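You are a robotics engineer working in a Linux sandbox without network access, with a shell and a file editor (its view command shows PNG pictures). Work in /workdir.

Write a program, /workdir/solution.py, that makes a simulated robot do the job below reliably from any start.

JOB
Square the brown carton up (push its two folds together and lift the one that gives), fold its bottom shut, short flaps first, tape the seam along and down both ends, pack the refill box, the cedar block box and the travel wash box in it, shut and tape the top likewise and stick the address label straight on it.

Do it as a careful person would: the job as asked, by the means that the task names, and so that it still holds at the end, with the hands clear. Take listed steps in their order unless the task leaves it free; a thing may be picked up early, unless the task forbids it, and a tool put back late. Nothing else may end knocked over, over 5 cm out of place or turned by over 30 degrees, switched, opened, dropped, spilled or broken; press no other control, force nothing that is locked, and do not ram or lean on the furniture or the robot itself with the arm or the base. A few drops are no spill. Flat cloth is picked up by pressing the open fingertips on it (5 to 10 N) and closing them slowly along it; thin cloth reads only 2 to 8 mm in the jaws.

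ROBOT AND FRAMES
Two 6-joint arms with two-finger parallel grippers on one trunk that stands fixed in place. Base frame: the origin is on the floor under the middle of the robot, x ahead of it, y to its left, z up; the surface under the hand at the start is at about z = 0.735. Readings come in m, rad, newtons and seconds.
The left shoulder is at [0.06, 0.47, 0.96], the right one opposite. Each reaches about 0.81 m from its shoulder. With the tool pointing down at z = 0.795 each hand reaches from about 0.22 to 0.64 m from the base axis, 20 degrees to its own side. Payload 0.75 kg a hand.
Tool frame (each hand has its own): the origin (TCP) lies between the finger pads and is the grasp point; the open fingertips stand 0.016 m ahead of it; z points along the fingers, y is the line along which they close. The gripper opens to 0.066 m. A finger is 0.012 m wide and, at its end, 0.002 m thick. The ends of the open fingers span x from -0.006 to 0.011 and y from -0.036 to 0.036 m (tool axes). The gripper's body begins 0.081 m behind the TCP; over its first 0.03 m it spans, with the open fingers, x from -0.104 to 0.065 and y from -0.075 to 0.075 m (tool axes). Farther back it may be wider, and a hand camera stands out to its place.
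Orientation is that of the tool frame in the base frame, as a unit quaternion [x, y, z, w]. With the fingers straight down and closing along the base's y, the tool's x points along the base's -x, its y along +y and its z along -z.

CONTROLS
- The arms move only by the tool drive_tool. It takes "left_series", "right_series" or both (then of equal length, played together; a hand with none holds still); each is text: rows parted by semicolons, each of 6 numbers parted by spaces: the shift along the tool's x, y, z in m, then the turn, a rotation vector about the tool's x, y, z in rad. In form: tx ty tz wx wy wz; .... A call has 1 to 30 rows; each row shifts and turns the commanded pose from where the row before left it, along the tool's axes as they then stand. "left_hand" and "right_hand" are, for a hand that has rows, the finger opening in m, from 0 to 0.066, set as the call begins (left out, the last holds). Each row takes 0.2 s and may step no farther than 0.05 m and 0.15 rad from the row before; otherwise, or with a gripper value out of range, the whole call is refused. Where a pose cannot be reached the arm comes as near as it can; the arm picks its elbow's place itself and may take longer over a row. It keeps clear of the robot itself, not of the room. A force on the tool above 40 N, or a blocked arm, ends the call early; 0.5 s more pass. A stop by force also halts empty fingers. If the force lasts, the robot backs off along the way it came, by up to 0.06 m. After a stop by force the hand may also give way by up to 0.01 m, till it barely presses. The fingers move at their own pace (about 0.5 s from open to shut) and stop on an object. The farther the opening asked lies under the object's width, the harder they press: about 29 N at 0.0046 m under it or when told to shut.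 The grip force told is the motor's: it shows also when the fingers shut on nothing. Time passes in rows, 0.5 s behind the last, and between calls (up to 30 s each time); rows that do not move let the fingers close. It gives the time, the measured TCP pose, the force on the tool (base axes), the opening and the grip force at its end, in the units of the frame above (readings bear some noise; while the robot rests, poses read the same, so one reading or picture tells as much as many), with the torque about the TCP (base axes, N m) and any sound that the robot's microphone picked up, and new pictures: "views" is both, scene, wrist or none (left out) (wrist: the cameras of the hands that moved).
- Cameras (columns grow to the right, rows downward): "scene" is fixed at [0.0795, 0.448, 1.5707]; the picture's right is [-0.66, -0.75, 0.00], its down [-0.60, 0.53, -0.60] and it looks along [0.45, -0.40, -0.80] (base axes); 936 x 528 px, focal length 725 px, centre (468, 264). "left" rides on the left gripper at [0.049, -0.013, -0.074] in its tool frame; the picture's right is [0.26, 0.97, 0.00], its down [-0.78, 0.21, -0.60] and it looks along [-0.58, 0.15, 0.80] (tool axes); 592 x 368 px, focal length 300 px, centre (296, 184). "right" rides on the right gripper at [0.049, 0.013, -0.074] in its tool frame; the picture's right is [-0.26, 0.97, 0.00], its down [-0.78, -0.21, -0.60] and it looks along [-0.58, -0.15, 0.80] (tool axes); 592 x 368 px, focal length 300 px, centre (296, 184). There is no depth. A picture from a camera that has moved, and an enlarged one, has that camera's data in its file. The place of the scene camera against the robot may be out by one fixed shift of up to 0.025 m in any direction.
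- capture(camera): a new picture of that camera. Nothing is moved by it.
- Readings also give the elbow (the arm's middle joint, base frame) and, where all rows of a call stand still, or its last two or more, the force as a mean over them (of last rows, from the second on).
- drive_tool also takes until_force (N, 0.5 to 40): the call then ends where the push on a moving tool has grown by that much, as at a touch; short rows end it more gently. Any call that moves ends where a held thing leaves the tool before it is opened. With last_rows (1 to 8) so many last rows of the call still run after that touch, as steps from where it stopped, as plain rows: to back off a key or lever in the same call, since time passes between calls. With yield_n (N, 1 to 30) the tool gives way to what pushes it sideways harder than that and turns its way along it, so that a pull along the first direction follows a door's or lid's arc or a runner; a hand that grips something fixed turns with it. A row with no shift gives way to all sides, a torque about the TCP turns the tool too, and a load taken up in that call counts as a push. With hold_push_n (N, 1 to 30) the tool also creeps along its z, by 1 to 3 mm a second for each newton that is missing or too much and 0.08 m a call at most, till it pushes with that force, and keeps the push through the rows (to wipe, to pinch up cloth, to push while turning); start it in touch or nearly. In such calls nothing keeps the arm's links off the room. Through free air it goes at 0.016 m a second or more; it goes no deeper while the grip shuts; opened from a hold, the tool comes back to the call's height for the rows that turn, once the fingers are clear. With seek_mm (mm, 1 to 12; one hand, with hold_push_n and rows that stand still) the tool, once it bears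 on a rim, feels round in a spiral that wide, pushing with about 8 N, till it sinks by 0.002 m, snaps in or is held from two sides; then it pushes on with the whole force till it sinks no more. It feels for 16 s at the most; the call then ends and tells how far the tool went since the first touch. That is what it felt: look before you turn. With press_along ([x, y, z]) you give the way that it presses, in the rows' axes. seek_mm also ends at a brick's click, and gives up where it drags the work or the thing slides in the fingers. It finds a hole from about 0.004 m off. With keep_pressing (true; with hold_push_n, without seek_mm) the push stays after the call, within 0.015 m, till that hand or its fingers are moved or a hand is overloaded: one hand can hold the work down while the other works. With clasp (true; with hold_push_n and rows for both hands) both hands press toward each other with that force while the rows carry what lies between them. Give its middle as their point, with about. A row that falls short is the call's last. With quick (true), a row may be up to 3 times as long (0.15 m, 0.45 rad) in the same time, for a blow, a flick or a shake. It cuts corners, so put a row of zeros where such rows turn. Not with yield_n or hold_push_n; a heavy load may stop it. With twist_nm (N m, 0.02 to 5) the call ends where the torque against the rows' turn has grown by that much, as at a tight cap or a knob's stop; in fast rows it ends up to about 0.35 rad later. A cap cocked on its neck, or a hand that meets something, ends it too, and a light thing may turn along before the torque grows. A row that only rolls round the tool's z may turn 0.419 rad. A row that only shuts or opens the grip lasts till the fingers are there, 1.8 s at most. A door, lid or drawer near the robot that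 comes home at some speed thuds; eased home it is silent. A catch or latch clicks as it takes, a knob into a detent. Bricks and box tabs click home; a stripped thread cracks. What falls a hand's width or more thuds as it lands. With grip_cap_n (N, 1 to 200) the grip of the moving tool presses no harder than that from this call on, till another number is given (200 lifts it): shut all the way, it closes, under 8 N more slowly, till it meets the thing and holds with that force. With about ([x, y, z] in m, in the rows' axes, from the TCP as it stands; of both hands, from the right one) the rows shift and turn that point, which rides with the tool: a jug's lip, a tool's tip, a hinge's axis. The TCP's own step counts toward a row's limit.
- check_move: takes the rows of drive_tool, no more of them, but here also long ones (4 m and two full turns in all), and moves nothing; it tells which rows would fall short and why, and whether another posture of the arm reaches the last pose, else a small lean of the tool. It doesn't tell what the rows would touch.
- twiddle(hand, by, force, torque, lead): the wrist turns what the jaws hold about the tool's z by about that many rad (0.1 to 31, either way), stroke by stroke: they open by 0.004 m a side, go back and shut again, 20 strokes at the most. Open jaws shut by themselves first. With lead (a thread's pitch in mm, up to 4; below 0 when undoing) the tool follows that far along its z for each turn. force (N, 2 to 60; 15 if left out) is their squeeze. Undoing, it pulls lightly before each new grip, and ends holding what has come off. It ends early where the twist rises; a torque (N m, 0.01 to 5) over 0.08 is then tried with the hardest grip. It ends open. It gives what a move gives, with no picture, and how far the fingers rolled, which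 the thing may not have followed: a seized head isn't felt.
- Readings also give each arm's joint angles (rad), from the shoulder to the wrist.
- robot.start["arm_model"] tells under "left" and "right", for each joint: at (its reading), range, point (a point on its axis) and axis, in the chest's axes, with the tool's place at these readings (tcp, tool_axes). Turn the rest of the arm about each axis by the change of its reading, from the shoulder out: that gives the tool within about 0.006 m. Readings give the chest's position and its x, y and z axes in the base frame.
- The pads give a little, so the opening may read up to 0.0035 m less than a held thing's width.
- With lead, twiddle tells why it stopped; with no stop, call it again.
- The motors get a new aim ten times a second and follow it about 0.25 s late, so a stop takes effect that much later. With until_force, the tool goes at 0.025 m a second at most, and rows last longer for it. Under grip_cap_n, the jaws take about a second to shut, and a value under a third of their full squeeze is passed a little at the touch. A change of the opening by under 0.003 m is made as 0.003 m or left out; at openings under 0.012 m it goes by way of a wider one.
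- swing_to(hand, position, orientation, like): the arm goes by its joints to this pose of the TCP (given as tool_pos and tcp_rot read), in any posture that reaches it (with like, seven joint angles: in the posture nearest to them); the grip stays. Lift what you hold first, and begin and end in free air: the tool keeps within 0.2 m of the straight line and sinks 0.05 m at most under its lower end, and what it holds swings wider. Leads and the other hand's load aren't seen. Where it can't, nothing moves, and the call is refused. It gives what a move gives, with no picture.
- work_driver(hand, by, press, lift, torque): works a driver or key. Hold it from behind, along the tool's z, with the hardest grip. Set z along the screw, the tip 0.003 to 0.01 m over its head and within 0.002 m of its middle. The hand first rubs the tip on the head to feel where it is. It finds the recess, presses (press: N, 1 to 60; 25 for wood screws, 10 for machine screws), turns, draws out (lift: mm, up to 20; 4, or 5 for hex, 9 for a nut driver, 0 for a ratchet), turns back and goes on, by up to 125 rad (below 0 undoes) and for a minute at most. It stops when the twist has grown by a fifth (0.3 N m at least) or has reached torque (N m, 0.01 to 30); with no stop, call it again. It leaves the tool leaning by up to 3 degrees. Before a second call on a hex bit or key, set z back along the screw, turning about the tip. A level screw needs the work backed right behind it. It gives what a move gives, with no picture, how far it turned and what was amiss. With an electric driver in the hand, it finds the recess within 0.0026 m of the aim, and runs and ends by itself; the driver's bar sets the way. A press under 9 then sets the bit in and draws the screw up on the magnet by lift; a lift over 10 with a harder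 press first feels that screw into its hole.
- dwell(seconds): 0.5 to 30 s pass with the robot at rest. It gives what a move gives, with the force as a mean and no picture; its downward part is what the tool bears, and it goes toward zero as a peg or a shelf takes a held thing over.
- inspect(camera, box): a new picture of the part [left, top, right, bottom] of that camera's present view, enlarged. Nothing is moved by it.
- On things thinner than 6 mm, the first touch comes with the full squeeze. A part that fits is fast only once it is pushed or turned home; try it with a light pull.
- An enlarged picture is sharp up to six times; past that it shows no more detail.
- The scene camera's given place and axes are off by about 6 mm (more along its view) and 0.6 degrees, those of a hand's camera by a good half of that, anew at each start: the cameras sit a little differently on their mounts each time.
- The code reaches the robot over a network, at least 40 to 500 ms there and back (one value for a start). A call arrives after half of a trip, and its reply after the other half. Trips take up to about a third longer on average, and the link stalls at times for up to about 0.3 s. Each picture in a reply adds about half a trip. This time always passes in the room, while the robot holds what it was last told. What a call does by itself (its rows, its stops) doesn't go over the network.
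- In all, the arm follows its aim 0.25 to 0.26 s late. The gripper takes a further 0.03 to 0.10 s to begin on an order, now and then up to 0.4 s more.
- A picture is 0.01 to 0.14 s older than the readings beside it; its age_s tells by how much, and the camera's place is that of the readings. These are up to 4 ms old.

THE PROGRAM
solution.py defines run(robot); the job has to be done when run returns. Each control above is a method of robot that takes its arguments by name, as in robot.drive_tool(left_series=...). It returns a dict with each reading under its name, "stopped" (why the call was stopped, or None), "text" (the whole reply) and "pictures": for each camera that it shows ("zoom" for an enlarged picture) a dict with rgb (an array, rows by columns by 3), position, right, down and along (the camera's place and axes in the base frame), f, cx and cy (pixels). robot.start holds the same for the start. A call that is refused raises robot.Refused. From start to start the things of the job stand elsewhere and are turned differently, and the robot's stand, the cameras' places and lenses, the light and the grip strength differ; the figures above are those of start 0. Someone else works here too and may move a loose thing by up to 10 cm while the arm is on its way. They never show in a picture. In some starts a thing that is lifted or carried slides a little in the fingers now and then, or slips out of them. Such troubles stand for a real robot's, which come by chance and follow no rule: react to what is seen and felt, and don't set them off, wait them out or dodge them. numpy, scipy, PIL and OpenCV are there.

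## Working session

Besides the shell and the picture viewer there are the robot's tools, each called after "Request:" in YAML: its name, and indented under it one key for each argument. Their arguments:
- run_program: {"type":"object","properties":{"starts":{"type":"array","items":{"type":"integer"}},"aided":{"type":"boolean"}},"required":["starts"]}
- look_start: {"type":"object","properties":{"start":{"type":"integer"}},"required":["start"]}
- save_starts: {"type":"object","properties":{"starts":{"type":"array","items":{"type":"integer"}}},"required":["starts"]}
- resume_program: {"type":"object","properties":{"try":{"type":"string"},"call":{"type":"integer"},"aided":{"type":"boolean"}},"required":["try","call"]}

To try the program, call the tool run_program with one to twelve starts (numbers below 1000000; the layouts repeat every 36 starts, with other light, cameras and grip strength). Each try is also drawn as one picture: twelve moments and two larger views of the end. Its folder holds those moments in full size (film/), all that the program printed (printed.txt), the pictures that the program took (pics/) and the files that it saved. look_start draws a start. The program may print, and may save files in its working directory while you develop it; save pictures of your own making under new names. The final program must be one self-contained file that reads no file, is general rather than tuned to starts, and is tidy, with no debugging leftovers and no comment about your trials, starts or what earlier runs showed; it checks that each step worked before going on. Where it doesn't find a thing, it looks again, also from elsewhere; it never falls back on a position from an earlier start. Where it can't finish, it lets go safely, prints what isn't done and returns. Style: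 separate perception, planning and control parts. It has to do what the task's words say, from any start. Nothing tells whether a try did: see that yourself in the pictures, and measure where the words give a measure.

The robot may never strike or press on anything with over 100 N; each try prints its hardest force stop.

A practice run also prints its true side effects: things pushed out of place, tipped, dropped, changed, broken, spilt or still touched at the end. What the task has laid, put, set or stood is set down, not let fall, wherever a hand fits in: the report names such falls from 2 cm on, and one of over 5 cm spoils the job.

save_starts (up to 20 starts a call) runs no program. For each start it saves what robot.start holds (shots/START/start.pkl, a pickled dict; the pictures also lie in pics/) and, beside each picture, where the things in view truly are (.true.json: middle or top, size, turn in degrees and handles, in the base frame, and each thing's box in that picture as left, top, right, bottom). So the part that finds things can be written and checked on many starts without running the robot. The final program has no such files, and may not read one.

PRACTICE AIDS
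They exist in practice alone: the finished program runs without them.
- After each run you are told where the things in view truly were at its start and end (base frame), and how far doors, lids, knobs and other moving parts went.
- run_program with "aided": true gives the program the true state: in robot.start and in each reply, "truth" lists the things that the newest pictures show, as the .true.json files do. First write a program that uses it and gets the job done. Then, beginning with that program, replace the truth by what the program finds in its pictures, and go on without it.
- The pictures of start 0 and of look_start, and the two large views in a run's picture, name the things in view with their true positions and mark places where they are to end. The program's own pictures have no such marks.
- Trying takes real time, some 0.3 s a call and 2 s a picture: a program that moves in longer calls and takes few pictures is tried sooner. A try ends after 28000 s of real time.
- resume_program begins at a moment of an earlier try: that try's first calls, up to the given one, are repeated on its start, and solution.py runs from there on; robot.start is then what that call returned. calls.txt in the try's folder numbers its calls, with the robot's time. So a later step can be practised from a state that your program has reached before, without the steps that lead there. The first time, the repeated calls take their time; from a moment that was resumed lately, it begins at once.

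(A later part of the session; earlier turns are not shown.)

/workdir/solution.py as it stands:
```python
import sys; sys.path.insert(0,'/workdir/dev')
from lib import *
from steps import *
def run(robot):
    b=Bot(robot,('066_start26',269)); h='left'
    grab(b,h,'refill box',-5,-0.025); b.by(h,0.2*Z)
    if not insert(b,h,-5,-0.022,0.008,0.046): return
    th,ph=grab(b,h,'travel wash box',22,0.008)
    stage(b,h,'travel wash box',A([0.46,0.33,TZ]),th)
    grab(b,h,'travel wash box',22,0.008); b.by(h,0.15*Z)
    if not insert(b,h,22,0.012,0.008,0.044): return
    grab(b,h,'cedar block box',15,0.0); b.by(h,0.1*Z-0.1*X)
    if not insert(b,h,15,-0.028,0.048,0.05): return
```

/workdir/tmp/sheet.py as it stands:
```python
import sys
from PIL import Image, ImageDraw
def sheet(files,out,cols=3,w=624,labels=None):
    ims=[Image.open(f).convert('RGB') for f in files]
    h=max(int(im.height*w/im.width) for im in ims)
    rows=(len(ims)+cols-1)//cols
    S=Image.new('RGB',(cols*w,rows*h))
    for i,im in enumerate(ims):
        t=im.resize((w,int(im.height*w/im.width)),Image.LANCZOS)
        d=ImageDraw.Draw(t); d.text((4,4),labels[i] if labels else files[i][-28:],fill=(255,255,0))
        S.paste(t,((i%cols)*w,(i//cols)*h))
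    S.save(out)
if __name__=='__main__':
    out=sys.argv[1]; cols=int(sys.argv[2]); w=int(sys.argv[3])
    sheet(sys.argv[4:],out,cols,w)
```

```bash
cd /workdir && cat dev/lib.py
```

```text
import numpy as np, json, pickle
from scipy.spatial.transform import Rotation as Rot
np.set_printoptions(precision=4,suppress=True,linewidth=200)
TZ=0.735
A=np.array
def unit(v):
    v=np.asarray(v,float); return v/np.linalg.norm(v)
def Rx(a): c,s=np.cos(a),np.sin(a); return A([[1,0,0],[0,c,-s],[0,s,c]])
def Ry(a): c,s=np.cos(a),np.sin(a); return A([[c,0,s],[0,1,0],[-s,0,c]])
def Rz(a): c,s=np.cos(a),np.sin(a); return A([[c,-s,0],[s,c,0],[0,0,1]])
def rv(v): return Rot.from_rotvec(v).as_matrix()
def logR(R): return Rot.from_matrix(R).as_rotvec()
rad=np.radians; deg=np.degrees
def frame(z,y=None,x=None):
    z=unit(z)
    if y is not None:
        y=np.asarray(y,float); y=unit(y-z*(y@z)); x=np.cross(y,z)
    else:
        x=np.asarray(x,float); x=unit(x-z*(x@z)); y=np.cross(z,x)
    return np.column_stack([x,y,z])
DOWN=np.diag([-1.,1,-1])
SH={'left':A([0.06,0.47,0.96]),'right':A([0.06,-0.47,0.96])}
SG={'left':-1,'right':1}
L1,A1,L2,L3=0.3059,0.1958,0.3,0.1997
QLO=A([-3.054,-1.815,0.035,-3.054,-1.8326,-3.054]); QHI=A([3.054,1.2217,3.1067,3.054,2.199,3.054])
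def fk(h,q):
    s=SG[h]; R0=Rz(s*q[0])
    e=SH[h]+R0@Ry(q[1]+A1)@A([0,0,L1]); R2=R0@Ry(q[1]+q[2]); w=e+R2[:,2]*L2
    R=R2@Rz(s*q[3])@Ry(q[4])@Rz(s*q[5])
    return w+R[:,2]*L3,R,e,w
def ik(h,p,R,flip=False):
    s=SG[h]; d=p-R[:,2]*L3-SH[h]; az=np.arctan2(d[1],d[0]); r=np.hypot(d[0],d[1]); D=np.hypot(r,d[2])
    c=(D*D-L1*L1-L2*L2)/(2*L1*L2)
    if abs(c)>1: return None
    b=np.arccos(c); a=np.arctan2(r,d[2])-np.arctan2(L2*np.sin(b),L1+L2*c)
    q1=a-A1; q2=b+A1
    M=(Rz(az)@Ry(q1+q2)).T@R
    q4=np.arccos(np.clip(M[2,2],-1,1)); q3=np.arctan2(M[1,2],M[0,2]); q5=np.arctan2(M[2,1],-M[2,0])
    if flip:
        q4=-q4; q3=(q3+2*np.pi)%(2*np.pi)-np.pi; q5=(q5+2*np.pi)%(2*np.pi)-np.pi
    return A([s*az,q1,q2,s*q3,q4,s*q5])
def proj(p,X):
    d=np.asarray(X,float)-p['position']; z=d@p['along']
    return np.stack([p['cx']+p['f']*(d@p['right'])/z,p['cy']+p['f']*(d@p['down'])/z],-1)
def ray(p,uv):
    uv=np.asarray(uv,float)
    return p['along']+np.multiply.outer((uv[...,0]-p['cx'])/p['f'],p['right'])+np.multiply.outer((uv[...,1]-p['cy'])/p['f'],p['down'])
def onz(p,uv,z):
    d=ray(p,uv); return p['position']+d*((z-p['position'][2])/d[...,2])[...,None]
def loadpic(f):
    from PIL import Image
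    p={k:(A(v) if isinstance(v,list) else v) for k,v in json.load(open(f[:-4]+'.json')).items()}
    p['rgb']=A(Image.open(f).convert('RGB')); return p
H=('left','right')
KQ=A([78,400,160,80,110,20.])
FRIC=A([4.5,12.5,8,2.8,2.2,4.5])*1e-3
def sag(h,q):
    reach=L1*np.sin(q[1]+A1)+L2*np.sin(q[1]+q[2])
    return A([0,15+52*(reach-0.45),8,0,4,0])*1e-3
def ikn(h,p,R,near):
    best=None
    for fl in (False,True):
        q=ik(h,p,R,fl)
        if q is None: raise ValueError(f'unreachable {h} {p}')
        if best is None or np.abs(q-near)[3:].sum()<np.abs(best-near)[3:].sum(): best=q
    return best
def jac(h,q):
    p,R,_,_=fk(h,q); J=np.zeros((6,6))
    for j in range(6):
        d=q.copy(); d[j]+=1e-5; p2,R2,_,_=fk(h,d); J[:,j]=np.r_[p2-p,logR(R2@R.T)]/1e-5
    return J
class Bot:
    def __init__(s,robot,state=None):
        s.robot=robot; s.r=dict(robot.start); s.truth={}; s.n=0; s.take(robot.start)
        s.scene=(robot.start.get('pictures') or {}).get('scene')
        s.aim={}; s.cmd={}; s.dir={}; s.bias={}; s.qa={}; s.hist={}; s.load={h:np.zeros(3) for h in H}; s.pay={h:(0,np.zeros(3),np.zeros(3)) for h in H}; s.x={}
        if state:
            f,n=state; st=pickle.load(open(f'/workdir/runs/{f}/hist.pkl','rb')); s.hist={k:v for k,v in st.items() if k<=n}
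            s.n=n; s.aim,s.cmd,s.dir,s.bias,s.qa,s.truth,r,s.scene,s.load=st[n][:9]; s.r=dict(r,**s.r)
            if len(st[n])>9: s.pay,s.x=st[n][9:]
            return
        for h in H:
            p,_=s.pose(h); q=s.qm(h,s.q(h)); s.cmd[h]=(fk(h,q-sag(h,q)*0.8)[0],DOWN); s.aim[h]=s.pose(h); s.qa[h]=q
            s.dir[h]=np.zeros(6); s.bias[h]=np.zeros(6)
    def save(s):
        import copy
        sc=s.scene and {k:v for k,v in s.scene.items() if k!='rgb'}
        s.hist[s.n]=copy.deepcopy((s.aim,s.cmd,s.dir,s.bias,s.qa,s.truth,{k:v for k,v in s.r.items() if k not in('pictures','text','truth','arm_model')},sc,s.load,s.pay,s.x))
        pickle.dump(s.hist,open('hist.pkl','wb'))
    def take(s,r):
        s.r.update(r)
        for t in r.get('truth') or []: s.truth[t['name'].replace('brown carton','c')]=dict(t,at=s.n)
        return r
    def call(s,name,**k):
        s.n+=1
        r=s.take(getattr(s.robot,name)(**k)); s.save()
        for l in r['text'].split('\n'):
            if 'sound' in l or 'heard' in l or 'reach' in l: print('   !!',s.n,l)
        return r
    def pose(s,h): return A(s.r[h+'_tool_pos']),Rot.from_quat(s.r[h+'_tcp_rot']).as_matrix()
    def q(s,h): return np.delete(A(s.r[h+'_joint angles']),2)
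    def qm(s,h,near=None): return ikn(h,*s.pose(h),s.q(h))
    def force(s,h): return A(s.r[h+'_wrist_force'])
    def rep(s,h,tag=''):
        p,R=s.pose(h); cp,cR=s.aim[h]
        print(f"#{s.n} {tag} {h[0]} p{np.round(p,3)} e{np.round((p-cp)*1000).astype(int)} er{np.round(deg(logR(R@cR.T)),1)} F{np.round(s.force(h)).astype(int)} T{A(s.r[h+'_ft_torque'])} w{s.r[h+'_grip_width']} g{s.r[h+'_grasp_force']:.0f} {'STOP' if s.r['stopped'] else ''}")
    def comp(s,h,q,d,F=None):
        F=s.load[h] if F is None else F
        R=fk(h,q)[1]; wt,com,pt=s.pay[h]
        W=np.r_[F+wt*Z,np.cross(R@pt,F)+np.cross(R@com,wt*Z)]
        return fk(h,q+FRIC*d-sag(h,q)+s.bias[h]+(jac(h,q).T@W/KQ if W.any() else 0))[:2]
    def swing(s,h,p,R,flip=False):
        q=ik(h,A(p,float),R,flip); d=np.sign(q-s.q(h)); cp,cR=s.comp(h,q,d)
        r=s.call('swing_to',hand=h,position=[float(x) for x in cp],orientation=Rot.from_matrix(cR).as_quat().tolist(),like=[float(x) for x in np.insert(q,2,0)])
        s.cmd[h]=(cp,cR); s.aim[h]=(A(p,float),R); s.qa[h]=q; s.dir[h]=d; s.save(); return r
    def go(s,left=None,right=None,v=0.03,w=0.12,lg=None,rg=None,views='none',hold=0,lF=None,rF=None,**k):
        """left/right: lists of (p,R) waypoints, equal length"""
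        way={h:([x] if isinstance(x,tuple) else x) for h,x in (('left',left),('right',right)) if x is not None}
        cur={h:s.aim[h] for h in way}; seq={h:[] for h in way}
        for i in range(len(next(iter(way.values())))):
            n=1
            for h in way:
                p,R=way[h][i]; n=max(n,np.linalg.norm(p-cur[h][0])/v,np.linalg.norm(logR(cur[h][1].T@R))/w)
            n=int(np.ceil(n-1e-6))
            for h in way:
                p,R=way[h][i]; p0,R0=cur[h]; om=logR(R0.T@R)
                seq[h]+=[(p0+(p-p0)*j/n,R0@rv(om*j/n)) for j in range(1,n+1)]
                cur[h]=(A(p,float),R)
        plan={}
        for h in way:
            seq[h]+=[seq[h][-1]]*hold
            q0,d=s.qa[h],s.dir[h]; plan[h]=[]
            F0=s.load[h]; F1={'left':lF,'right':rF}[h]; F1=F0 if F1 is None else A(F1,float); s.load[h]=F1
            for i,(p,R) in enumerate(seq[h]):
                q=ikn(h,p,R,q0)
                if (q<QLO).any() or (q>QHI).any() or np.abs(q-q0).max()>0.6: raise ValueError(f'limit {h} {p} {q} {q0}')
                d=np.clip(d+np.clip((q-q0)/0.002,-1,1),-1,1); q0=q
                plan[h].append(((p,R),q,d,s.comp(h,q,d,F0+(F1-F0)*(i+1)/len(seq[h]))))
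        N=len(next(iter(seq.values())))
        for a in range(0,N,30):
            kw=dict(k); old={}
            for h in way:
                p0,R0=s.cmd[h]; rows=[]; old[h]=[(s.aim[h],s.qa[h],s.dir[h],s.cmd[h])]+plan[h][a:a+30]
                for _,_,_,(p,R) in plan[h][a:a+30]:
                    if np.linalg.norm(p-p0)>0.049 or np.linalg.norm(logR(R0.T@R))>0.149: print('LONG ROW',np.linalg.norm(p-p0),np.linalg.norm(logR(R0.T@R)))
                    rows.append(' '.join('%.6f'%x for x in np.r_[R0.T@(p-p0),logR(R0.T@R)])); p0,R0=p,R
                kw[h+'_series']='; '.join(rows); s.aim[h],s.qa[h],s.dir[h],s.cmd[h]=old[h][-1]
            if lg is not None: kw['left_hand']=lg
            if rg is not None: kw['right_hand']=rg
            r=s.call('drive_tool',views=views if a+30>=N else 'none',**kw)
            if r['stopped']:
                import re
                if 'as was asked' not in r['stopped']: print('STOP',r['stopped'])
                m=re.search(r'row (\d+)',r['stopped']); i=int(m.group(1)) if m else len(old[h])-1
                for h in way:
                    (pa,Ra),(pb,Rb)=old[h][i-1][3],old[h][i][3]; pm=s.pose(h)[0]; L=np.linalg.norm(pb-pa)
                    s.cmd[h]=(pa+(pb-pa)*((pm-pa)@(pb-pa))/L**2 if L>1e-5 else pb,Rb)
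                    if 'now the measured' in r['text']: s.cmd[h]=s.pose(h)
                    s.aim[h]=(pm,old[h][i][0][1]); s.qa[h]=ikn(h,*s.aim[h],s.q(h)); s.dir[h]=np.zeros(6); s.load[h]=np.zeros(3)
                s.save()
                break
        return r
    def settle(s,h,n=2,tol=0.0015):
        for i in range(n):
            if np.linalg.norm(s.pose(h)[0]-s.aim[h][0])<tol: break
            e=s.qa[h]-s.qm(h); big=np.abs(e)>0.002; same=np.sign(e)*s.dir[h]>0.5
            s.bias[h]=s.bias[h]+np.where(big,e*np.where(same,0.9,0.6),0)
            s.dir[h]=np.where(big,np.sign(e),s.dir[h])
            s.mv(h,s.aim[h])
    def mv(s,h,way,g=None,F=None,**k):
        return s.go(**{h:way,h[0]+'g':g,h[0]+'F':F},**k)
    def by(s,h,d,**k):
        return s.mv(h,(s.aim[h][0]+d,s.aim[h][1]),**k)
    def zoom(s,X,radius,cam='scene'):
        p=s.scene
        c=proj(p,X); m=radius*p['f']/((A(X)-p['position'])@p['along'])
        b=[max(0,c[0]-m*1.3),max(0,c[1]-m*.75),min(935,c[0]+m*1.3),min(527,c[1]+m*.75)]
        return s.call('inspect',camera=cam,box=[int(x) for x in b])
import builtins
_log=open('log.txt','w') if 'runs' in __import__('os').getcwd() else None
def print(*a,**k):
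    builtins.print(*a,**k,file=_log,flush=True)
def cstate(b,tag=''):
    now=b.n; o=[]
    for n,t in b.truth.items():
        if t['at']!=now: continue
        if n=='c': o.append(f"C{t['centre']} y{t['yaw']} t{t['tilt']}")
        elif n.startswith('c ') and 'now' in t and abs(t['now'])>0.3: o.append(''.join(w[0] for w in n.split()[1:])+f"={t['now']:.1f}")
    print(f'  #{b.n}',tag,' '.join(sorted(o)))
def snap(b,tag=''):
    r=b.call('capture',camera='scene'); b.scene=r['pictures']['scene']; cstate(b,tag); return r
Z=A([0,0,1.]); X=A([1.,0,0]); Y=A([0,1.,0])
if _log is None: print=builtins.print

def tool(inw,th): return frame(inw*np.sin(rad(th))-Z*np.cos(rad(th)),x=-inw*np.cos(rad(th))-Z*np.sin(rad(th)))
def at(tip,R): return (tip-R[:,2]*0.016,R)
def gstate(b,tag='',h='right'):
    g=b.truth['red tape gun']
    if g['at']!=b.n: print('  gun not seen'); return
    p,R=b.pose(h)
    print(f"  #{b.n} {tag} gun c{g['centre']} y{g['yaw']} t{g['tilt']} | tool: c{np.round(R.T@(A(g['centre'])-p),3)} h{np.round(R.T@(A(g['handles'][0])-p),3)}")

ROLLER=A([0.1415,-0.051,0]); BLADE=A([0.130,-0.0265,0])
def gun_in_tool(b,h='right'):
    g=b.truth['red tape gun']; p,R=b.pose(h); c=R.T@(A(g['centre'])-p); hd=R.T@(A(g['handles'][0])-p)
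    gy=A([0,-1.,0]); gx=c-hd; gx[1]=0; gx=unit(gx)
    Rg=np.column_stack([gx,gy,np.cross(gx,gy)]); c[1]=-0.017
    b.x['gun']=(c,Rg); b.pay[h]=(5.0,c+Rg@A([0.01,0,0]),c+Rg@ROLLER); b.save()
    print('  gun in tool',c,'theta',deg(np.arctan2(gx[2],gx[0])))
def gpose(b,roller,u,gam):
    c,Rg=b.x['gun']; g=rad(gam); gx=-Z*np.cos(g)+u*np.sin(g); gy=-u*np.cos(g)-Z*np.sin(g)
    R=np.column_stack([gx,gy,np.cross(gx,gy)])@Rg.T
    return (roller-R@(c+Rg@ROLLER),R)
def rollerpos(b,h='right'):
    c,Rg=b.x['gun']; p,R=b.pose(h); return p+R@(c+Rg@ROLLER)
def pickgun(b):
    g=b.truth['red tape gun']; c=A(g['centre']); ex=Rz(rad(g['yaw']))@X; ey=np.cross(Z,ex); th=35
    z=-Z*np.cos(rad(th))+ex*np.sin(rad(th)); R=frame(z,x=ex); p=c-0.058*ex-0.017*ey+0.008*z
    b.swing('right',p+0.09*Z,R); b.settle('right'); b.mv('right',(p,R),g=0.055,v=0.02); b.settle('right')
    b.mv('right',(p,R),g=0.0,hold=5); b.x['pick']=(p,R)
    b.pay['right']=(5.0,R.T@(c+0.01*ex-p),np.zeros(3))
    b.mv('right',(p+0.2*Z,R),v=0.02,hold=5,views='scene'); b.rep('right'); gstate(b); gun_in_tool(b)
def look(b,h,X,radius):
    cam={'left':(A([0.049,-0.013,-0.074]),A([0.26,0.97,0]),A([-0.78,0.21,-0.60]),A([-0.58,0.15,0.80])),'right':(A([0.049,0.013,-0.074]),A([-0.26,0.97,0]),A([-0.78,-0.21,-0.60]),A([-0.58,-0.15,0.80]))}[h]
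    p,R=b.pose(h); P=dict(position=p+R@cam[0],right=R@cam[1],down=R@cam[2],along=R@cam[3],f=300,cx=296,cy=184)
    c=proj(P,X); m=radius*300/((A(X)-P['position'])@P['along'])
    return b.call('inspect',camera=h,box=[int(x) for x in (max(0,c[0]-m*1.25),max(0,c[1]-m*.78),min(591,c[0]+m*1.25),min(367,c[1]+m*.78))])
def chis(inw,th,xdir):
    """closed fingers as chisel pointing down and towards inw; tool x near xdir"""
    s=np.cross(Z,inw); return frame(inw*np.sin(rad(th))-Z*np.cos(rad(th)),x=s*np.sign(s@xdir))
def tip(b,h):
    p,R=b.pose(h); return p+0.016*R[:,2]
def jpath(b,h,way,flip=False):
    q0=b.qa[h]; out=[]
    for p,R in ([way] if isinstance(way,tuple) else way):
        q=ik(h,A(p,float),R,flip)
        if q is None or (q<QLO).any() or (q>QHI).any(): raise ValueError(f'jm {h} {p} {q}')
        n=max(1,int(np.ceil(np.abs(q-q0).max()/0.01))); last=fk(h,q0)[:2]; ql=q0
        for j in range(1,n+1):
            qq=q0+(q-q0)*j/n; c=fk(h,qq)[:2]
            if j==n or np.linalg.norm(c[0]-last[0])>0.026 or np.linalg.norm(logR(last[1].T@c[1]))>0.095 or np.abs(qq-ql).max()>0.12: out.append(c); last=c; ql=qq
        q0=q
    return out
def jm(b,h,way,g=None,flip=False,**k): return b.mv(h,jpath(b,h,way,flip),g=g,v=0.04,w=0.13,**k)
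CAMS={'left':(A([0.049,-0.013,-0.074]),A([0.26,0.97,0]),A([-0.78,0.21,-0.60]),A([-0.58,0.15,0.80])),'right':(A([0.049,0.013,-0.074]),A([-0.26,0.97,0]),A([-0.78,-0.21,-0.60]),A([-0.58,-0.15,0.80]))}
def campose(h,eye,target,up=Z,v=90):
    c,r,d,a=CAMS[h]; w=unit(a+d*(v-184)/300); R=frame(A(target)-eye,x=up)@frame(w,x=-d).T
    return (A(eye)-R@c,R)
def gtrue(b,C,ex,zt):
    g=b.truth['red tape gun']; u=-ex; ey=np.cross(Z,ex); d=A(g['centre'])-A(g['handles'][0])
    ga=np.arctan2(d@u,-d[2])+np.arctan2(0.017,0.0935); ro=np.arcsin(d@ey/0.0935)
    gx=unit((-Z*np.cos(ga)+u*np.sin(ga))*np.cos(ro)+ey*np.sin(ro)); gy=-u*np.cos(ga)-Z*np.sin(ga)
    r=A(g['centre'])+0.1415*gx-0.051*gy-C
    return f"true gam {deg(ga):.1f} roll {deg(ro):.1f} roller {np.round([r@ex,r@ey,r[2]-zt],4)} seen {g['at']==b.n}"
def push(b,h):
    """force that the hand's working point puts on its surroundings, from the joints' deflection"""
    q=b.qa[h]; J=jac(h,q); R=fk(h,q)[1]; r=R@b.pay[h][2]
    Jp=J[:3]+np.cross(J[3:].T,r).T; M=Jp.T/KQ[:,None]/FRIC[:,None]
    return b.load[h]+np.linalg.lstsq(M,(q-b.qm(h))/FRIC,rcond=None)[0]
```

```bash
cd /workdir && cat dev/steps.py; cat last.sh; cat dev/dry.py
```

```text
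from lib import *
def square(b,amax=142):
    c=b.truth['c']; C=A(c['centre']); C[2]=TZ; ex=Rz(rad(c['yaw']))@X
    Rr=chis(-ex,25,-X); o=ex*np.cos(rad(25))-Z*np.sin(rad(25))
    L=lambda x,z,th=25: at(C+x*ex+z*Z,chis(ex,th,-X)); R=lambda x,z: at(C+x*ex+z*Z-0.033*o,Rr)
    b.swing('left',*L(-0.128,0.06)); b.swing('right',*R(0.274,0.06))
    b.go(L(-0.128,0.015),R(0.274,0.015),lg=0,rg=0.066); b.settle('left'); b.settle('right')
    b.go(L(-0.128,-0.002),R(0.274,-0.001),v=0.005)
    rt=lambda: tip(b,'right')+0.033*o
    zl=tip(b,'left')[2]-TZ; zr=rt()[2]-TZ; print('touch',zl,zr,b.force('left')[2],b.force('right')[2])
    b.go(L(-0.126,zl+0.0025),R(0.272,zr+0.008),v=0.005); b.settle('left',tol=0.0007); b.settle('right',tol=0.0007)
    b.go(L(-0.112,zl+0.0025),R(0.260,zr+0.008),v=0.005)
    b.go(b.aim['left'],b.aim['right'],lF=10*ex,rF=-10*ex,hold=3)
    gap=lambda: (rt()-tip(b,'left'))@ex
    print('z',tip(b,'left')[2]-TZ-zl,rt()[2]-TZ-zr,gap())
    b.go(b.aim['left'],R(0.257,zr+0.048),v=0.005)
    for F in (14,18,22,25):
        d=unit(ex+0.11*Z)
        b.go(b.aim['left'],b.aim['right'],lF=F*d,rF=-F*d,hold=6); snap(b,f"F{F} {b.force('left')@ex:.0f} {b.force('right')@ex:.0f} gap {gap():.4f}")
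        if b.truth['c left wall']['now']>8: break
    else: return False
    rtip=lambda a,hx: (hx+0.15*np.cos(rad(a)),zr+0.003+0.15*np.sin(rad(a)))
    def step(al,F,P=0):
        ls,rs=[],[]
        for a in al:
            hx=0.26-0.15*max(np.cos(rad(a)),0)
            ls.append(L(hx-0.222,zl+0.0025,max(25,a-48))); rs.append(R(*rtip(a,hx)))
        d=unit((0.22+0.15*np.cos(rad(a)))*ex+0.15*np.sin(rad(a))*Z)
        b.go(ls,rs,lF=F*d,rF=-F*d-P*Z,v=0.012); b.rep('left',a); b.rep('right'); snap(b)
    step([20,25,30],11); step(range(35,61,5),9); step(range(65,86,5),6); step([90,96],5,7)
    b.mv('left',[L(-0.01,0.02,48),L(-0.09,0.1,40),L(-0.2,0.25,25)],F=0*Z); snap(b)
    for al,F in ((range(100,121,5),-3*ex-8*Z),(list(range(125,amax,5))+[amax],-1*ex-5*Z)):
        b.mv('right',[R(*rtip(a,0.26)) for a in al],F=F,v=0.01); b.rep('right',al[-1]); snap(b)
    b.mv('right',[R(*(A(rtip(a,0.26))+[0.0,0.005])) for a in range(amax,84,-5)],F=0*Z,v=0.01)
    b.by('right',0.08*Z+0.05*ex); snap(b)
    return True

def pinch_pose(Hh,ex,pitch,eta=28,depth=0.022,back=0):
    a0=np.cross(Z,ex); a=a0*np.cos(rad(pitch))-Z*np.sin(rad(pitch)); e=rad(eta)
    z=np.cos(e)*a+np.sin(e)*ex; R=frame(z,x=-np.cos(e)*ex+np.sin(e)*a)
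    return (Hh-a*(0.075-depth)-z*back,R)
def standing(b):
    """centre on the table, long axis (towards right wall), cross axis (towards the far side)"""
    c=b.truth['c']; ex=Rz(rad(c['yaw']))@X; C=(A(c['centre'])+A(b.truth['c back wall']['centre']))/2; C[2]=TZ
    return C,ex,np.cross(Z,ex)
def arc(hinge,inw,r,a,off=0.003):
    a=rad(a); return hinge+r*(Z*np.cos(a)+inw*np.sin(a))+off*(Z*np.sin(a)-inw*np.cos(a))
def flap_pinch(hinge,inw,a,xdir,eta=0,depth=0.022,back=0):
    """pinch on a flap folded inward by a; the tool leans by eta towards xdir (its +x side)"""
    f=Z*np.cos(rad(a))+inw*np.sin(rad(a)); s=np.cross(Z,inw); s=s*np.sign(s@xdir)
    z=-f*np.cos(rad(eta))-s*np.sin(rad(eta))
    return (hinge+f*(0.075-depth)-z*back,frame(z,x=s))
def lean(inw,th,side,eta):
    """closing axis in the plane of inw and Z, leaning outward by th and towards side (tool +x) by eta"""
    R=chis(inw,th,side); return R@Ry(-rad(eta))
def short_flaps(b,C,ex,zh,amax=122,xs=None):
    ey=np.cross(Z,ex); inw={'left':ex,'right':-ex}; w=0.04
    def P(h,r,a,off,th):
        o=inw[h]*np.cos(rad(th))+Z*np.sin(rad(th))
        return at(arc(C-inw[h]*0.1115+zh*Z,inw[h],r,a,off)+w/2*o,lean(inw[h],th,-ey,ETA[h]))
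    ETA={'left':0,'right':np.interp(ex[0],[0.5,0.8],[0,10])}
    for h in H: b.swing(h,*P(h,0.10,0,0.015,0))
    b.go(P('left',0.10,0,0.015,0),P('right',0.10,0,0.015,0),lg=w,rg=w)
    b.go(P('left',0.052,0,0.015,0),P('right',0.052,0,0.015,0))
    for h in H: b.settle(h)
    r=lambda a: np.interp(a,[0,70,110],[0.052,0.052,0.043]); th=lambda a: np.interp(a,[10,100],[0,48])
    for al in ((0,10,20),(30,40,50),(60,70,80,90),(100,110),(amax,)):
        F=np.interp(al[-1],[0,60],[2,5]); n=lambda h: F*(inw[h]*np.cos(rad(al[-1]))-Z*np.sin(rad(al[-1])))
        b.go(*[[P(h,r(a),a,0.002,th(a)) for a in al] for h in H],v=0.01,lF=n('left'),rF=n('right'))
        b.rep('left',al[-1]); b.rep('right'); snap(b)
        if b.truth['c left wall']['now']<70: return False
    b.go(*[[P(h,0.045,a,0.008,48) for a in (100,80,60)]+[P(h,0.09,0,0.02,30)] for h in H],v=0.015,lF=0*Z,rF=0*Z); snap(b)
    return True
def squeeze(b,C,ex,zh,depth=0.035,w=0.016):
    ey=np.cross(Z,ex); inw={'left':ex,'right':-ex}; ETA={'left':0,'right':8}
    def P(h,x,z): return at(C-inw[h]*(0.1115-x)+(zh+z)*Z+0.012*ey,lean(inw[h],0,-ey,ETA[h]))
    b.go(*[P(h,0.0,0.085) for h in H],lg=0.066,rg=0.066)
    b.go(*[P(h,0.007,0.045) for h in H])
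    for h in H: b.settle(h)
    b.go(*[P(h,0.007,-depth) for h in H],v=0.012); snap(b)
    b.go(*[b.aim[h] for h in H],lg=w,rg=w,hold=4); b.rep('left',w); b.rep('right'); b.call('dwell',seconds=1); snap(b)
    b.go(*[b.aim[h] for h in H],lg=0.066,rg=0.066,hold=2)
    b.go(*[P(h,0.007,0.085) for h in H],v=0.02); snap(b)
def end_pinch(C,ex,zh,side,a,eta=70,back=0,over=0.021,r=0.05):
    ey=np.cross(Z,ex); f=Z*np.cos(rad(a))-side*ey*np.sin(rad(a)); e=rad(eta)
    z=np.sin(e)*ex-np.cos(e)*f
    return at(C+side*0.0765*ey+zh*Z-(0.11-over)*ex+r*f-back*z,frame(z,x=f))
def crease(b,C,ex,zh,side,amax=76):
    P=lambda a,back=0: end_pinch(C,ex,zh,side,a,back=back)
    b.mv('left',P(0,0.05),g=0.04); b.settle('left'); b.mv('left',P(0),v=0.02); b.mv('left',P(0),g=0,hold=4); snap(b)
    b.mv('left',[P(a) for a in (10,20,30,40)],w=0.08); b.rep('left'); snap(b)
    b.mv('left',[P(a) for a in (50,60,70,amax)],w=0.08,hold=8); b.rep('left'); snap(b)
    b.mv('left',[P(a) for a in (65,55,45)],w=0.08); b.mv('left',P(45),g=0.025,hold=2); b.mv('left',P(45,0.06)); snap(b)
def press_pose(C,ex,z,s,eta=30):
    return at(C+z*Z+s*ex,lean(-np.cross(Z,ex),0,-ex,eta))
def side_hold(C,ex,z,s=0.02,y=0.058,th=45):
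    ey=np.cross(Z,ex); return at(C+s*ex+y*ey+z*Z,frame(-ey*np.sin(rad(th))-Z*np.cos(rad(th)),x=Z))
def tape(b,C,ex,zt,g0=20):
    u=-ex; ey=np.cross(Z,ex)
    G=lambda s,z,g: gpose(b,C+s*ex+(zt+z)*Z,u,g)
    def rp(tag=''):
        b.rep('right',tag); r=rollerpos(b)-C; print('   roller',np.round([r@ex,r@ey,r[2]-zt],4))
    b.mv('right',G(0.14,-0.058,g0),v=0.015)
    b.mv('right',G(0.125,-0.058,g0),v=0.005,F=6*u,hold=3); rp('wall')
    b.mv('right',G(0.125,-0.004,g0),v=0.008); rp()
    b.mv('right',G(0.122,0.017,g0),v=0.006,F=0*u)
    b.mv('right',[G(0.106,0.017,g0),G(0.106,0.011,g0)],v=0.005); rp('over')
    b.mv('right',G(0.104,0.011,g0),v=0.005,F=-7*Z+1*u,hold=2); rp('down')
    b.mv('right',G(0.045,0.011,10),v=0.008,w=0.05,F=-7*Z+2*u); rp(); gstate(b)
    b.by('left',0.03*Z-0.03*ex,F=0*Z,v=0.015); snap(b)
    jm(b,'left',[side_hold(C,ex,zt+0.04,-0.05,0.09),side_hold(C,ex,zt+0.02)]); b.settle('left')
    b.mv('left',side_hold(C,ex,zt+0.004),v=0.01); b.mv('left',side_hold(C,ex,zt+0.004),F=-15*Z,hold=2); b.rep('left'); snap(b)
    b.mv('right',[G(-0.02,0.011,-15),G(-0.108,0.011,-40)],v=0.008,w=0.05); rp('end'); snap(b); gstate(b)
    b.mv('right',G(-0.11,0.013,-40),v=0.006,F=0*u,hold=1)
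    b.mv('right',[G(-0.130,0.013,-40),G(-0.130,-0.008,-45)],v=0.006); rp('over')
    b.mv('right',G(-0.125,-0.008,-45),v=0.005,F=6*ex,hold=2); rp('wall')
    b.mv('right',G(-0.125,-0.062,-48),v=0.008); rp(); snap(b); gstate(b)
    b.mv('right',G(-0.135,-0.062,-48),v=0.008,F=0*u); 
    b.mv('right',G(-0.18,-0.05,-25),v=0.012); rp('cut')
    b.mv('right',G(-0.16,0.04,-10),v=0.02); snap(b)
def cpose(b,tag=''):
    o=[]
    for n in ('c','c back wall','c left wall','c right wall','c front top flap','c back top flap','c front bottom flap','c back bottom flap'):
        t=b.truth.get(n)
        if t and t['at']==b.n: o.append(''.join(w[0] for w in n.split())+str(t['centre']))
    print('    ',tag,' '.join(o))
def flip(b,C,ex,C2,ex2,sgn=1,F=12,h0=0.12,pitch={'left':10,'right':10},r0={'left':88,'right':-92},turn=183):
    def P(h,t,z,a,out=0.0):
        e=Rz(t*np.arctan2(np.cross(ex,ex2)[2],ex@ex2))@ex; ey=np.cross(Z,e); c=C+(C2-C)*t+z*Z
        n=ey*SG[h]; p=rad(pitch[h])
        return at(c-(0.078+out)*n,frame(n*np.cos(p)-Z*np.sin(p),x=-Z)@Rz(SG[h]*sgn*rad(a+r0[h])))
    if b is None: return P
    ey=np.cross(Z,ex); ey2=np.cross(Z,ex2); h1=0.2095-h0
    jm(b,'left',P('left',0,h0+0.14,0,0.05),g=0.0); jm(b,'right',P('right',0,h0+0.2,0,0.02),g=0.0,flip=True); snap(b)
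    b.go(*[P(h,0,h0,0,0.015) for h in H]); [b.settle(h) for h in H]
    b.go(*[P(h,0,h0,0) for h in H],v=0.008); b.go(*[P(h,0,h0,0) for h in H],lF=-F*ey,rF=F*ey,hold=4); pass
    b.go(*[P(h,0,0.2,0) for h in H],v=0.02); pass
    for al in np.linspace(0,turn,19)[1:].reshape(3,6):
        b.go(*[[P(h,a/turn,0.2,a) for a in al] for h in H],w=0.12,lF=-F*ey2,rF=F*ey2)
    b.go(*[P(h,1,h1+0.02,turn) for h in H],v=0.02); snap(b); cpose(b)
    b.go(*[P(h,1,h1-0.014,turn) for h in H],v=0.008,lF=-6*ey2,rF=6*ey2); snap(b); cpose(b)
    b.go(*[P(h,1,h1-0.012,turn,0.005) for h in H],lF=0*Z,rF=0*Z,hold=2); b.go(*[[P(h,1,h1+0.03,turn,0.015),P(h,1,0.3,turn,0.03)] for h in H]); snap(b); cpose(b)
def upright(b):
    C,ex,ey=standing(b); return C,-ex,-ey

def ok(h,p,R,m=0.012):
    if np.linalg.norm(p-R[:,2]*L3-SH[h])>0.605-m: return False
    q=ik(h,p,R); return q is not None and (q>QLO+0.1).all() and (q<QHI-0.1).all() and q[4]>0.25
def box_grasp(c,a,th,ph,off):
    R=tool(a,th)@Rx(rad(ph)); p=A([c[0],c[1],TZ+0.014+0.012*abs(np.sin(rad(ph)))])-off*a
    return at(p,R)
def grab(b,h,name,th0,off):
    t=b.truth[name]; c=A(t['centre']); best=None
    for sg in (1,-1):
        a=sg*Rz(rad(t['yaw']))@X
        for th in np.r_[th0,-15:51:5]:
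            for ph in range(-20,21,5):
                p,R=box_grasp(c,a,th,ph,off); cost=abs(th-th0)+2*abs(ph)
                if ok(h,p,R) and ok(h,p+0.07*Z,R,0.004):
                    cost+=abs(ik(h,p,R)[5])
                    if best is None or cost<best[0]: best=(cost,th,ph,p,R)
    _,th,ph,p,R=best; print('grab',name,th,ph)
    jm(b,h,(p+0.07*Z,R),g=0.066); b.settle(h); b.mv(h,(p,R),v=0.02); b.settle(h); b.mv(h,(p,R),g=0,hold=4); b.rep(h)
    b.mv(h,(p+0.07*Z,R),v=0.02); return th,ph
def boxes(b,C,ex):
    ey=np.cross(Z,ex)
    for n in ('refill box','cedar block box','travel wash box'):
        t=b.truth[n]; d=A(t['centre'])-C
        if t['at']==b.n: print('    ',n,np.round([d@ex,d@ey,d[2]],3),t['yaw']-round(deg(np.arctan2(ex[1],ex[0]))),t['tilt'])
def insert(b,h,th,sr,zfloor,w,psi=-31,th_in=12):
    C,ex,ey=upright(b)
    def P(ps,th,s,z):
        R=tool(Rz(rad(ps))@ex,th); return (C+s*ex+z*Z+R[:,2]*0.091,R)   # z: height of the rail's middle
    sg=np.sign(psi); zr=lambda tipz,th: tipz+0.107*np.cos(rad(th)); tm=max(th,th_in); sm=max(sr,-0.02)
    jm(b,h,[(lambda p,R:(p-0.04*ex+0.17*ey,R))(*P(40*sg,th_in,-0.02,0.385)),P(40*sg,th_in,-0.02,0.385)])
    b.mv(h,P(40*sg,th_in,-0.02,0.24)); b.settle(h); b.call('capture',camera=h)
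    r=b.mv(h,P(40*sg,th_in,-0.02,0.197),v=0.01,until_force=8); b.rep(h,'rail')
    if r['stopped']: return False
    b.mv(h,P(psi,tm,sm,0.197),w=0.06)
    r=b.mv(h,P(psi,tm,sm,max(0.16,zr(zfloor+0.03,tm))),v=0.01,until_force=8); b.rep(h,'d405')
    if r['stopped']: return False
    b.mv(h,P(psi,th,sr,zr(zfloor+0.03,th)),v=0.01,w=0.06)
    r=b.mv(h,P(psi,th,sr,zr(zfloor+0.012,th)),v=0.005); b.rep(h,'down'); snap(b); boxes(b,C,ex)
    b.mv(h,b.aim[h],g=w+0.012,hold=2)
    b.mv(h,[P(psi,th,sr,zr(zfloor+0.05,th)),P(psi,tm,sm,0.2),P(psi,tm,sm,0.36)],v=0.015); b.call('capture',camera=h)
    b.by(h,0.2*Y-0.05*X); snap(b); boxes(b,*upright(b)[:2]); return True
def stage(b,h,name,spot,th):
    a=unit((spot-SH[h])*[1,1,0]); p,R=box_grasp(spot,a,th,0,0)
    b.by(h,0.05*Z-0.06*unit((b.aim[h][0]-SH[h])*[1,1,0])); jm(b,h,(p+0.08*Z,R)); b.mv(h,(p,R),v=0.01); b.mv(h,(p,R),g=0.066,hold=2); b.mv(h,(p+0.12*Z,R)); snap(b); print(b.truth[name])
#!/bin/bash
# prints log of the newest run, builds tmp/s1.png from the pictures taken after the resume point
d=$(ls -d runs/* | tail -1); echo $d; cut -c1-${W:-190} $d/log.txt; tail -1 $d/calls.txt
f=$(ls $d/pics/*.png | grep -E "_(${CAM:-scene|zoom|left|right})" | grep -v /000_ | tail -n +${FROM:-2} | tail -${N:-16})
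[ -n "$f" ] && python3 tmp/sheet.py tmp/s1.png ${1:-3} ${2:-624} $f
"""dry run of solution.py: python3 dev/dry.py START | RUN CALL"""
import sys,os,pickle,runpy; sys.path.insert(0,'/workdir/dev')
from lib import *
import lib
class Dry:
    class Refused(Exception): pass
    def __init__(s,a):
        if len(a)==1:
            s.start=pickle.load(open(f'/workdir/shots/{a[0]}/start.pkl','rb'))
            s.truth=[dict(v,name=k) for k,v in pickle.load(open('/workdir/tmp/truth0.pkl','rb'))[int(a[0])].items()]
            s.cmd={h:(A(s.start[h+'_tool_pos']),DOWN) for h in H}
        else:
            st=pickle.load(open(f'/workdir/runs/{a[0]}/hist.pkl','rb'))[int(a[1])]
            s.start=dict(st[6],pictures={'scene':st[7]},text=''); s.truth=[dict(v) for v in st[5].values()]; s.cmd=dict(st[1])
        s.start['truth']=s.truth; s.r=dict(s.start); s.t=0
    def out(s):
        for h in H:
            p,R=s.cmd[h]; q0=np.delete(A(s.r[h+'_joint angles']),2)
            try: q=ikn(h,p,R,q0)
            except ValueError: q=q0
            s.r[h+'_tool_pos']=list(p); s.r[h+'_tcp_rot']=list(Rot.from_matrix(R).as_quat()); s.r[h+'_joint angles']=list(np.insert(q,2,0))
        s.r.update(stopped=None,text='',truth=s.truth); return dict(s.r)
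    def drive_tool(s,**k):
        for h in H:
            if h+'_series' in k:
                p,R=s.cmd[h]
                for row in k[h+'_series'].split(';'):
                    v=A(row.split(),float); p=p+R@v[:3]; R=R@rv(v[3:])
                    assert np.linalg.norm(v[:3])<=0.05 and np.linalg.norm(v[3:])<=0.15,('long row',h,v)
                s.cmd[h]=(p,R)
        return s.out()
    def swing_to(s,hand,position,orientation,like):
        s.cmd[hand]=(A(position),Rot.from_quat(orientation).as_matrix()); s.r[hand+'_joint angles']=like; return s.out()
    def capture(s,**k): return s.out()
    inspect=dwell=capture
os.chdir('/workdir/tmp')
lib.print=lambda *a,**k: None
lib.Bot.settle=lambda *a,**k: None
if os.environ.get('G'):
    def git(b,h='right'):
        t=rad(47.6); gx=A([np.cos(t),0,np.sin(t)]); gy=A([0,-1.,0]); Rg=np.column_stack([gx,gy,np.cross(gx,gy)]); c=A([0.0436,-0.017,0.0351])
        b.x['gun']=(c,Rg); b.pay[h]=(5.0,c+Rg@A([0.01,0,0]),c+Rg@ROLLER)
    lib.gun_in_tool=git
runpy.run_path('/workdir/solution.py')['run'](Dry(sys.argv[1:])); sys.stdout.write('dry ok\n')
```

Request:
resume_program:
  try: "066_start26"
  call: 269
  aided: true

```text
start 26: the program ran to its end; ended at 533 s after 88 calls; force stops 0; side effects: none; picture: runs/068_start26/film.png
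truly, at the start (base frame, m): brown carton middle [0.435, 0.12, 0.737], turned -90.0 degrees; refill box middle [0.344, 0.383, 0.755], turned -164.0 degrees; brown carton inside top [0.375, 0.12, 0.813], turned -90.0 degrees; cedar block box middle [0.652, 0.31, 0.75], turned 152.0 degrees; travel wash box middle [0.649, 0.154, 0.752], turned -96.0 degrees; address label middle [0.565, -0.275, 0.81], turned -90.0 degrees; brown carton back bottom flap middle [0.331, -0.03, 0.746], turned to 0.0 degrees (shut 90.0, open 0.0); brown carton back wall middle [0.435, -0.03, 0.746], turned to 178.0 degrees (shut 90.0, open 0.0); brown carton front bottom flap middle [0.331, 0.12, 0.737], turned to 0.0 degrees (shut 90.0, open 0.0); brown carton left bottom flap middle [0.335, 0.155, 0.743], turned to 0.0 degrees (shut 90.0, open 0.0); brown carton back top flap middle [0.539, -0.03, 0.746], turned to 0.0 degrees (shut 90.0, open 0.0); brown carton left wall middle [0.435, 0.155, 0.743], turned to 2.0 degrees (shut 90.0, open 0.0); red tape gun middle [0.383, -0.316, 0.764], turned -70.0 degrees; brown carton left top flap middle [0.535, 0.155, 0.743], turned to 0.0 degrees (shut 90.0, open 0.0); brown carton front top flap middle [0.539, 0.12, 0.737], turned to 0.0 degrees (shut 90.0, open 0.0); label feeder middle [0.591, -0.275, 0.772], turned -90.0 degrees
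truly, at the end (base frame, m): brown carton middle [0.306, -0.07, 0.802], turned 148.0 degrees; refill box middle [0.313, 0.038, 0.764], turned 118.0 degrees; cedar block box middle [0.338, -0.013, 0.796], turned 117.0 degrees; travel wash box middle [0.379, -0.047, 0.76], turned -62.0 degrees; address label middle [0.565, -0.275, 0.81], turned -90.0 degrees; brown carton right top flap middle [0.247, 0.055, 0.903], turned to -0.0 degrees (shut 90.0, open 0.0); brown carton back top flap middle [0.38, 0.063, 0.908], turned to -0.2 degrees (shut 90.0, open 0.0); brown carton right wall middle [0.248, 0.056, 0.803], turned to 87.4 degrees (shut 90.0, open 0.0); brown carton back wall middle [0.381, 0.064, 0.804], turned to 92.6 degrees (shut 90.0, open 0.0); brown carton front top flap middle [0.305, -0.071, 0.906], turned to 0.6 degrees (shut 90.0, open 0.0); brown carton right bottom flap middle [0.282, 0.037, 0.741], turned to 89.8 degrees (shut 90.0, open 0.0); red tape gun middle [0.377, -0.341, 0.764], turned -69.0 degrees; brown carton left top flap middle [0.438, -0.063, 0.903], turned to 0.0 degrees (shut 90.0, open 0.0); brown carton back bottom flap middle [0.361, 0.032, 0.738], turned to 89.4 degrees (shut 90.0, open 0.0); brown carton front bottom flap middle [0.326, -0.037, 0.737], turned to 90.1 degrees (shut 90.0, open 0.0); brown carton left wall middle [0.438, -0.062, 0.803], turned to 87.4 degrees (shut 90.0, open 0.0)
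truly, parts that move: brown carton back bottom flap turns from 90 (shut) to 0 (open) degrees: 0 at the start, 0 to 89.4 on the way, 89.4 at the end; brown carton back wall turns from 90 (shut) to 0 (open) degrees: 178 at the start, 92.5 to 178 on the way, 92.6 at the end; brown carton front bottom flap turns from 90 (shut) to 0 (open) degrees: 0 at the start, 0 to 90.2 on the way, 90.1 at the end; brown carton left bottom flap turns from 90 (shut) to 0 (open) degrees: 0 at the start, 0 to 89.9 on the way, 89.8 at the end; brown carton back top flap turns from 90 (shut) to 0 (open) degrees: 0 at the start, -0.2 to 0.8 on the way, -0.2 at the end; brown carton left wall turns from 90 (shut) to 0 (open) degrees: 2 at the start, 2 to 87.5 on the way, 87.4 at the end; brown carton left top flap turns from 90 (shut) to 0 (open) degrees: 0 at the start, 0 to 0 on the way, 0 at the end; brown carton front top flap turns from 90 (shut) to 0 (open) degrees: 0 at the start, 0 to 1.3 on the way, 0.6 at the end
```

```bash
cd /workdir && ./last.sh 4 460
```

```text
runs/068_start26
grab refill box -5 0
#276  l p[0.37  0.39  0.767] e[1 0 2] er[ 0.1 -0.1  0.2] F[ 0  0 -1] T[-0.01  0.06  0.04] w0.0441 g25 
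#284 rail l p[ 0.331 -0.01   0.842] e[ 1  1 -1] er[-0.1 -0.3 -0.1] F[1 0 0] T[0.03 0.02 0.02] w0.0441 g25 
#286 d405 l p[ 0.334 -0.009  0.805] e[ 1  1 -1] er[-0.2 -0.3  0.1] F[0 0 0] T[ 0.05 -0.04  0.01] w0.0441 g25 
#288 down l p[0.322 0.013 0.776] e[ 3 -2  5] er[-0.8 -0.5  0.2] F[0 1 8] T[ 0.25  0.29 -0.02] w0.0441 g24 
  #289  C[0.304, -0.069, 0.803] y148.0 t90 bbf=89.4 btf=0.8 bw=92.5 fbf=90.2 ftf=1.3 lbf=89.9 lw=87.5 rbf=89.8 rw=87.5
     refill box [-0.048  0.02   0.028] 150.0 0
     cedar block box [0.097 0.43  0.015] 184.0 0
     travel wash box [0.177 0.297 0.017] -64.0 0
  #294  C[0.304, -0.069, 0.804] y148.0 t91 bbf=89.4 btf=0.8 bw=92.5 fbf=90.2 ftf=0.6 rbf=89.9 rw=87.5
     refill box [-0.049  0.019  0.028] 150.0 1
     cedar block box [0.097 0.429 0.015] 184.0 0
     travel wash box [0.177 0.295 0.017] -64.0 0
grab travel wash box 22 -20
#301  l p[0.645 0.167 0.768] e[ 0 -1  1] er[-0.1 -0.  -0. ] F[-5  2  3] T[-0.03 -0.03 -0.03] w0.0447 g24 
  #308  C[0.304, -0.069, 0.804] y148.0 t91 bbf=89.4 btf=0.8 bw=92.5 lbf=89.9 lw=87.5 rbf=89.9 rw=87.5
{'name': 'travel wash box', 'centre': [0.464, 0.327, 0.752], 'size': [0.09, 0.044, 0.035], 'yaw': -20.0, 'tilt': 0, 'foot_top_z': [0.735, 0.77], 'at': 308}
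grab travel wash box 15 0
#314  l p[0.454 0.331 0.765] e[2 0 0] er[-0.3  0.   0.2] F[-2  0  1] T[ 0.04  0.08 -0.01] w0.0424 g24 
#322 rail l p[ 0.331 -0.01   0.845] e[0 0 2] er[-0.1 -0.  -0.2] F[ 2 -1  0] T[0.08 0.   0.04] w0.0424 g25 
#324 d405 l p[ 0.371 -0.036  0.814] e[3 3 3] er[-0.1 -0.3 -0. ] F[-1  2  1] T[ 0.05 -0.04 -0.01] w0.0424 g25 
#326 down l p[ 0.371 -0.036  0.776] e[3 4 6] er[0.3 0.1 0. ] F[-5  7  7] T[0.34 0.03 0.08] w0.0425 g24 
  #327  C[0.306, -0.069, 0.804] y148.0 t91 bbf=89.4 bw=92.5 fbf=90.2 ftf=0.6 lbf=89.8 lw=87.4 rbf=89.9 rw=87.4
     refill box [-0.048  0.019  0.028] 150.0 1
     cedar block box [0.097 0.429 0.015] 184.0 0
     travel wash box [ 0.053 -0.018  0.028] -31.0 6
  #332  C[0.306, -0.07, 0.802] y148.0 t89 bbf=89.4 bw=92.6 ftf=0.6 lw=87.4 rbf=89.8 rw=87.4
     refill box [-0.049  0.019  0.028] 150.0 1
     cedar block box [0.096 0.429 0.015] 184.0 0
     travel wash box [ 0.053 -0.019  0.025] -30.0 1
grab cedar block box 15 0
#339  l p[0.647 0.314 0.761] e[-1  2 -3] er[0.4 0.4 0.3] F[-1  0  3] T[-0.05  0.1  -0.02] w0.0491 g24 
#347 rail l p[ 0.332 -0.01   0.842] e[ 0  1 -1] er[-0.2  0.1  0.2] F[ 0 -1  1] T[0.09 0.   0.05] w0.0491 g25 
#349 d405 l p[ 0.338 -0.011  0.828] e[1 2 0] er[-0.2 -0.3  0.3] F[ 1 -1  1] T[ 0.05 -0.02 -0.08] w0.0491 g25 
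#351 down l p[ 0.33  -0.007  0.811] e[0 2 0] er[-0.1 -0.3  0.3] F[ 0 -1  2] T[ 0.09  0.09 -0.01] w0.0491 g25 
  #352  C[0.306, -0.07, 0.803] y148.0 t90 bbf=89.4 bw=92.6 fbf=90.1 ftf=0.6 lbf=89.8 lw=87.4 rbf=89.8 rw=87.4
     refill box [-0.049  0.019  0.028] 150.0 1
     cedar block box [-0.003 -0.011  0.064] 149.0 1
     travel wash box [ 0.053 -0.019  0.025] -30.0 1
  #357  C[0.306, -0.07, 0.802] y148.0 t89 bbf=89.4 bw=92.6 fbf=90.1 ftf=0.6 lw=87.4 rbf=89.8 rw=87.4
     refill box [-0.048  0.019  0.029] 150.0 4
     cedar block box [ 0.001 -0.011  0.061] 149.0 4
     travel wash box [ 0.053 -0.019  0.025] -30.0 1
357 533.2 s capture
```

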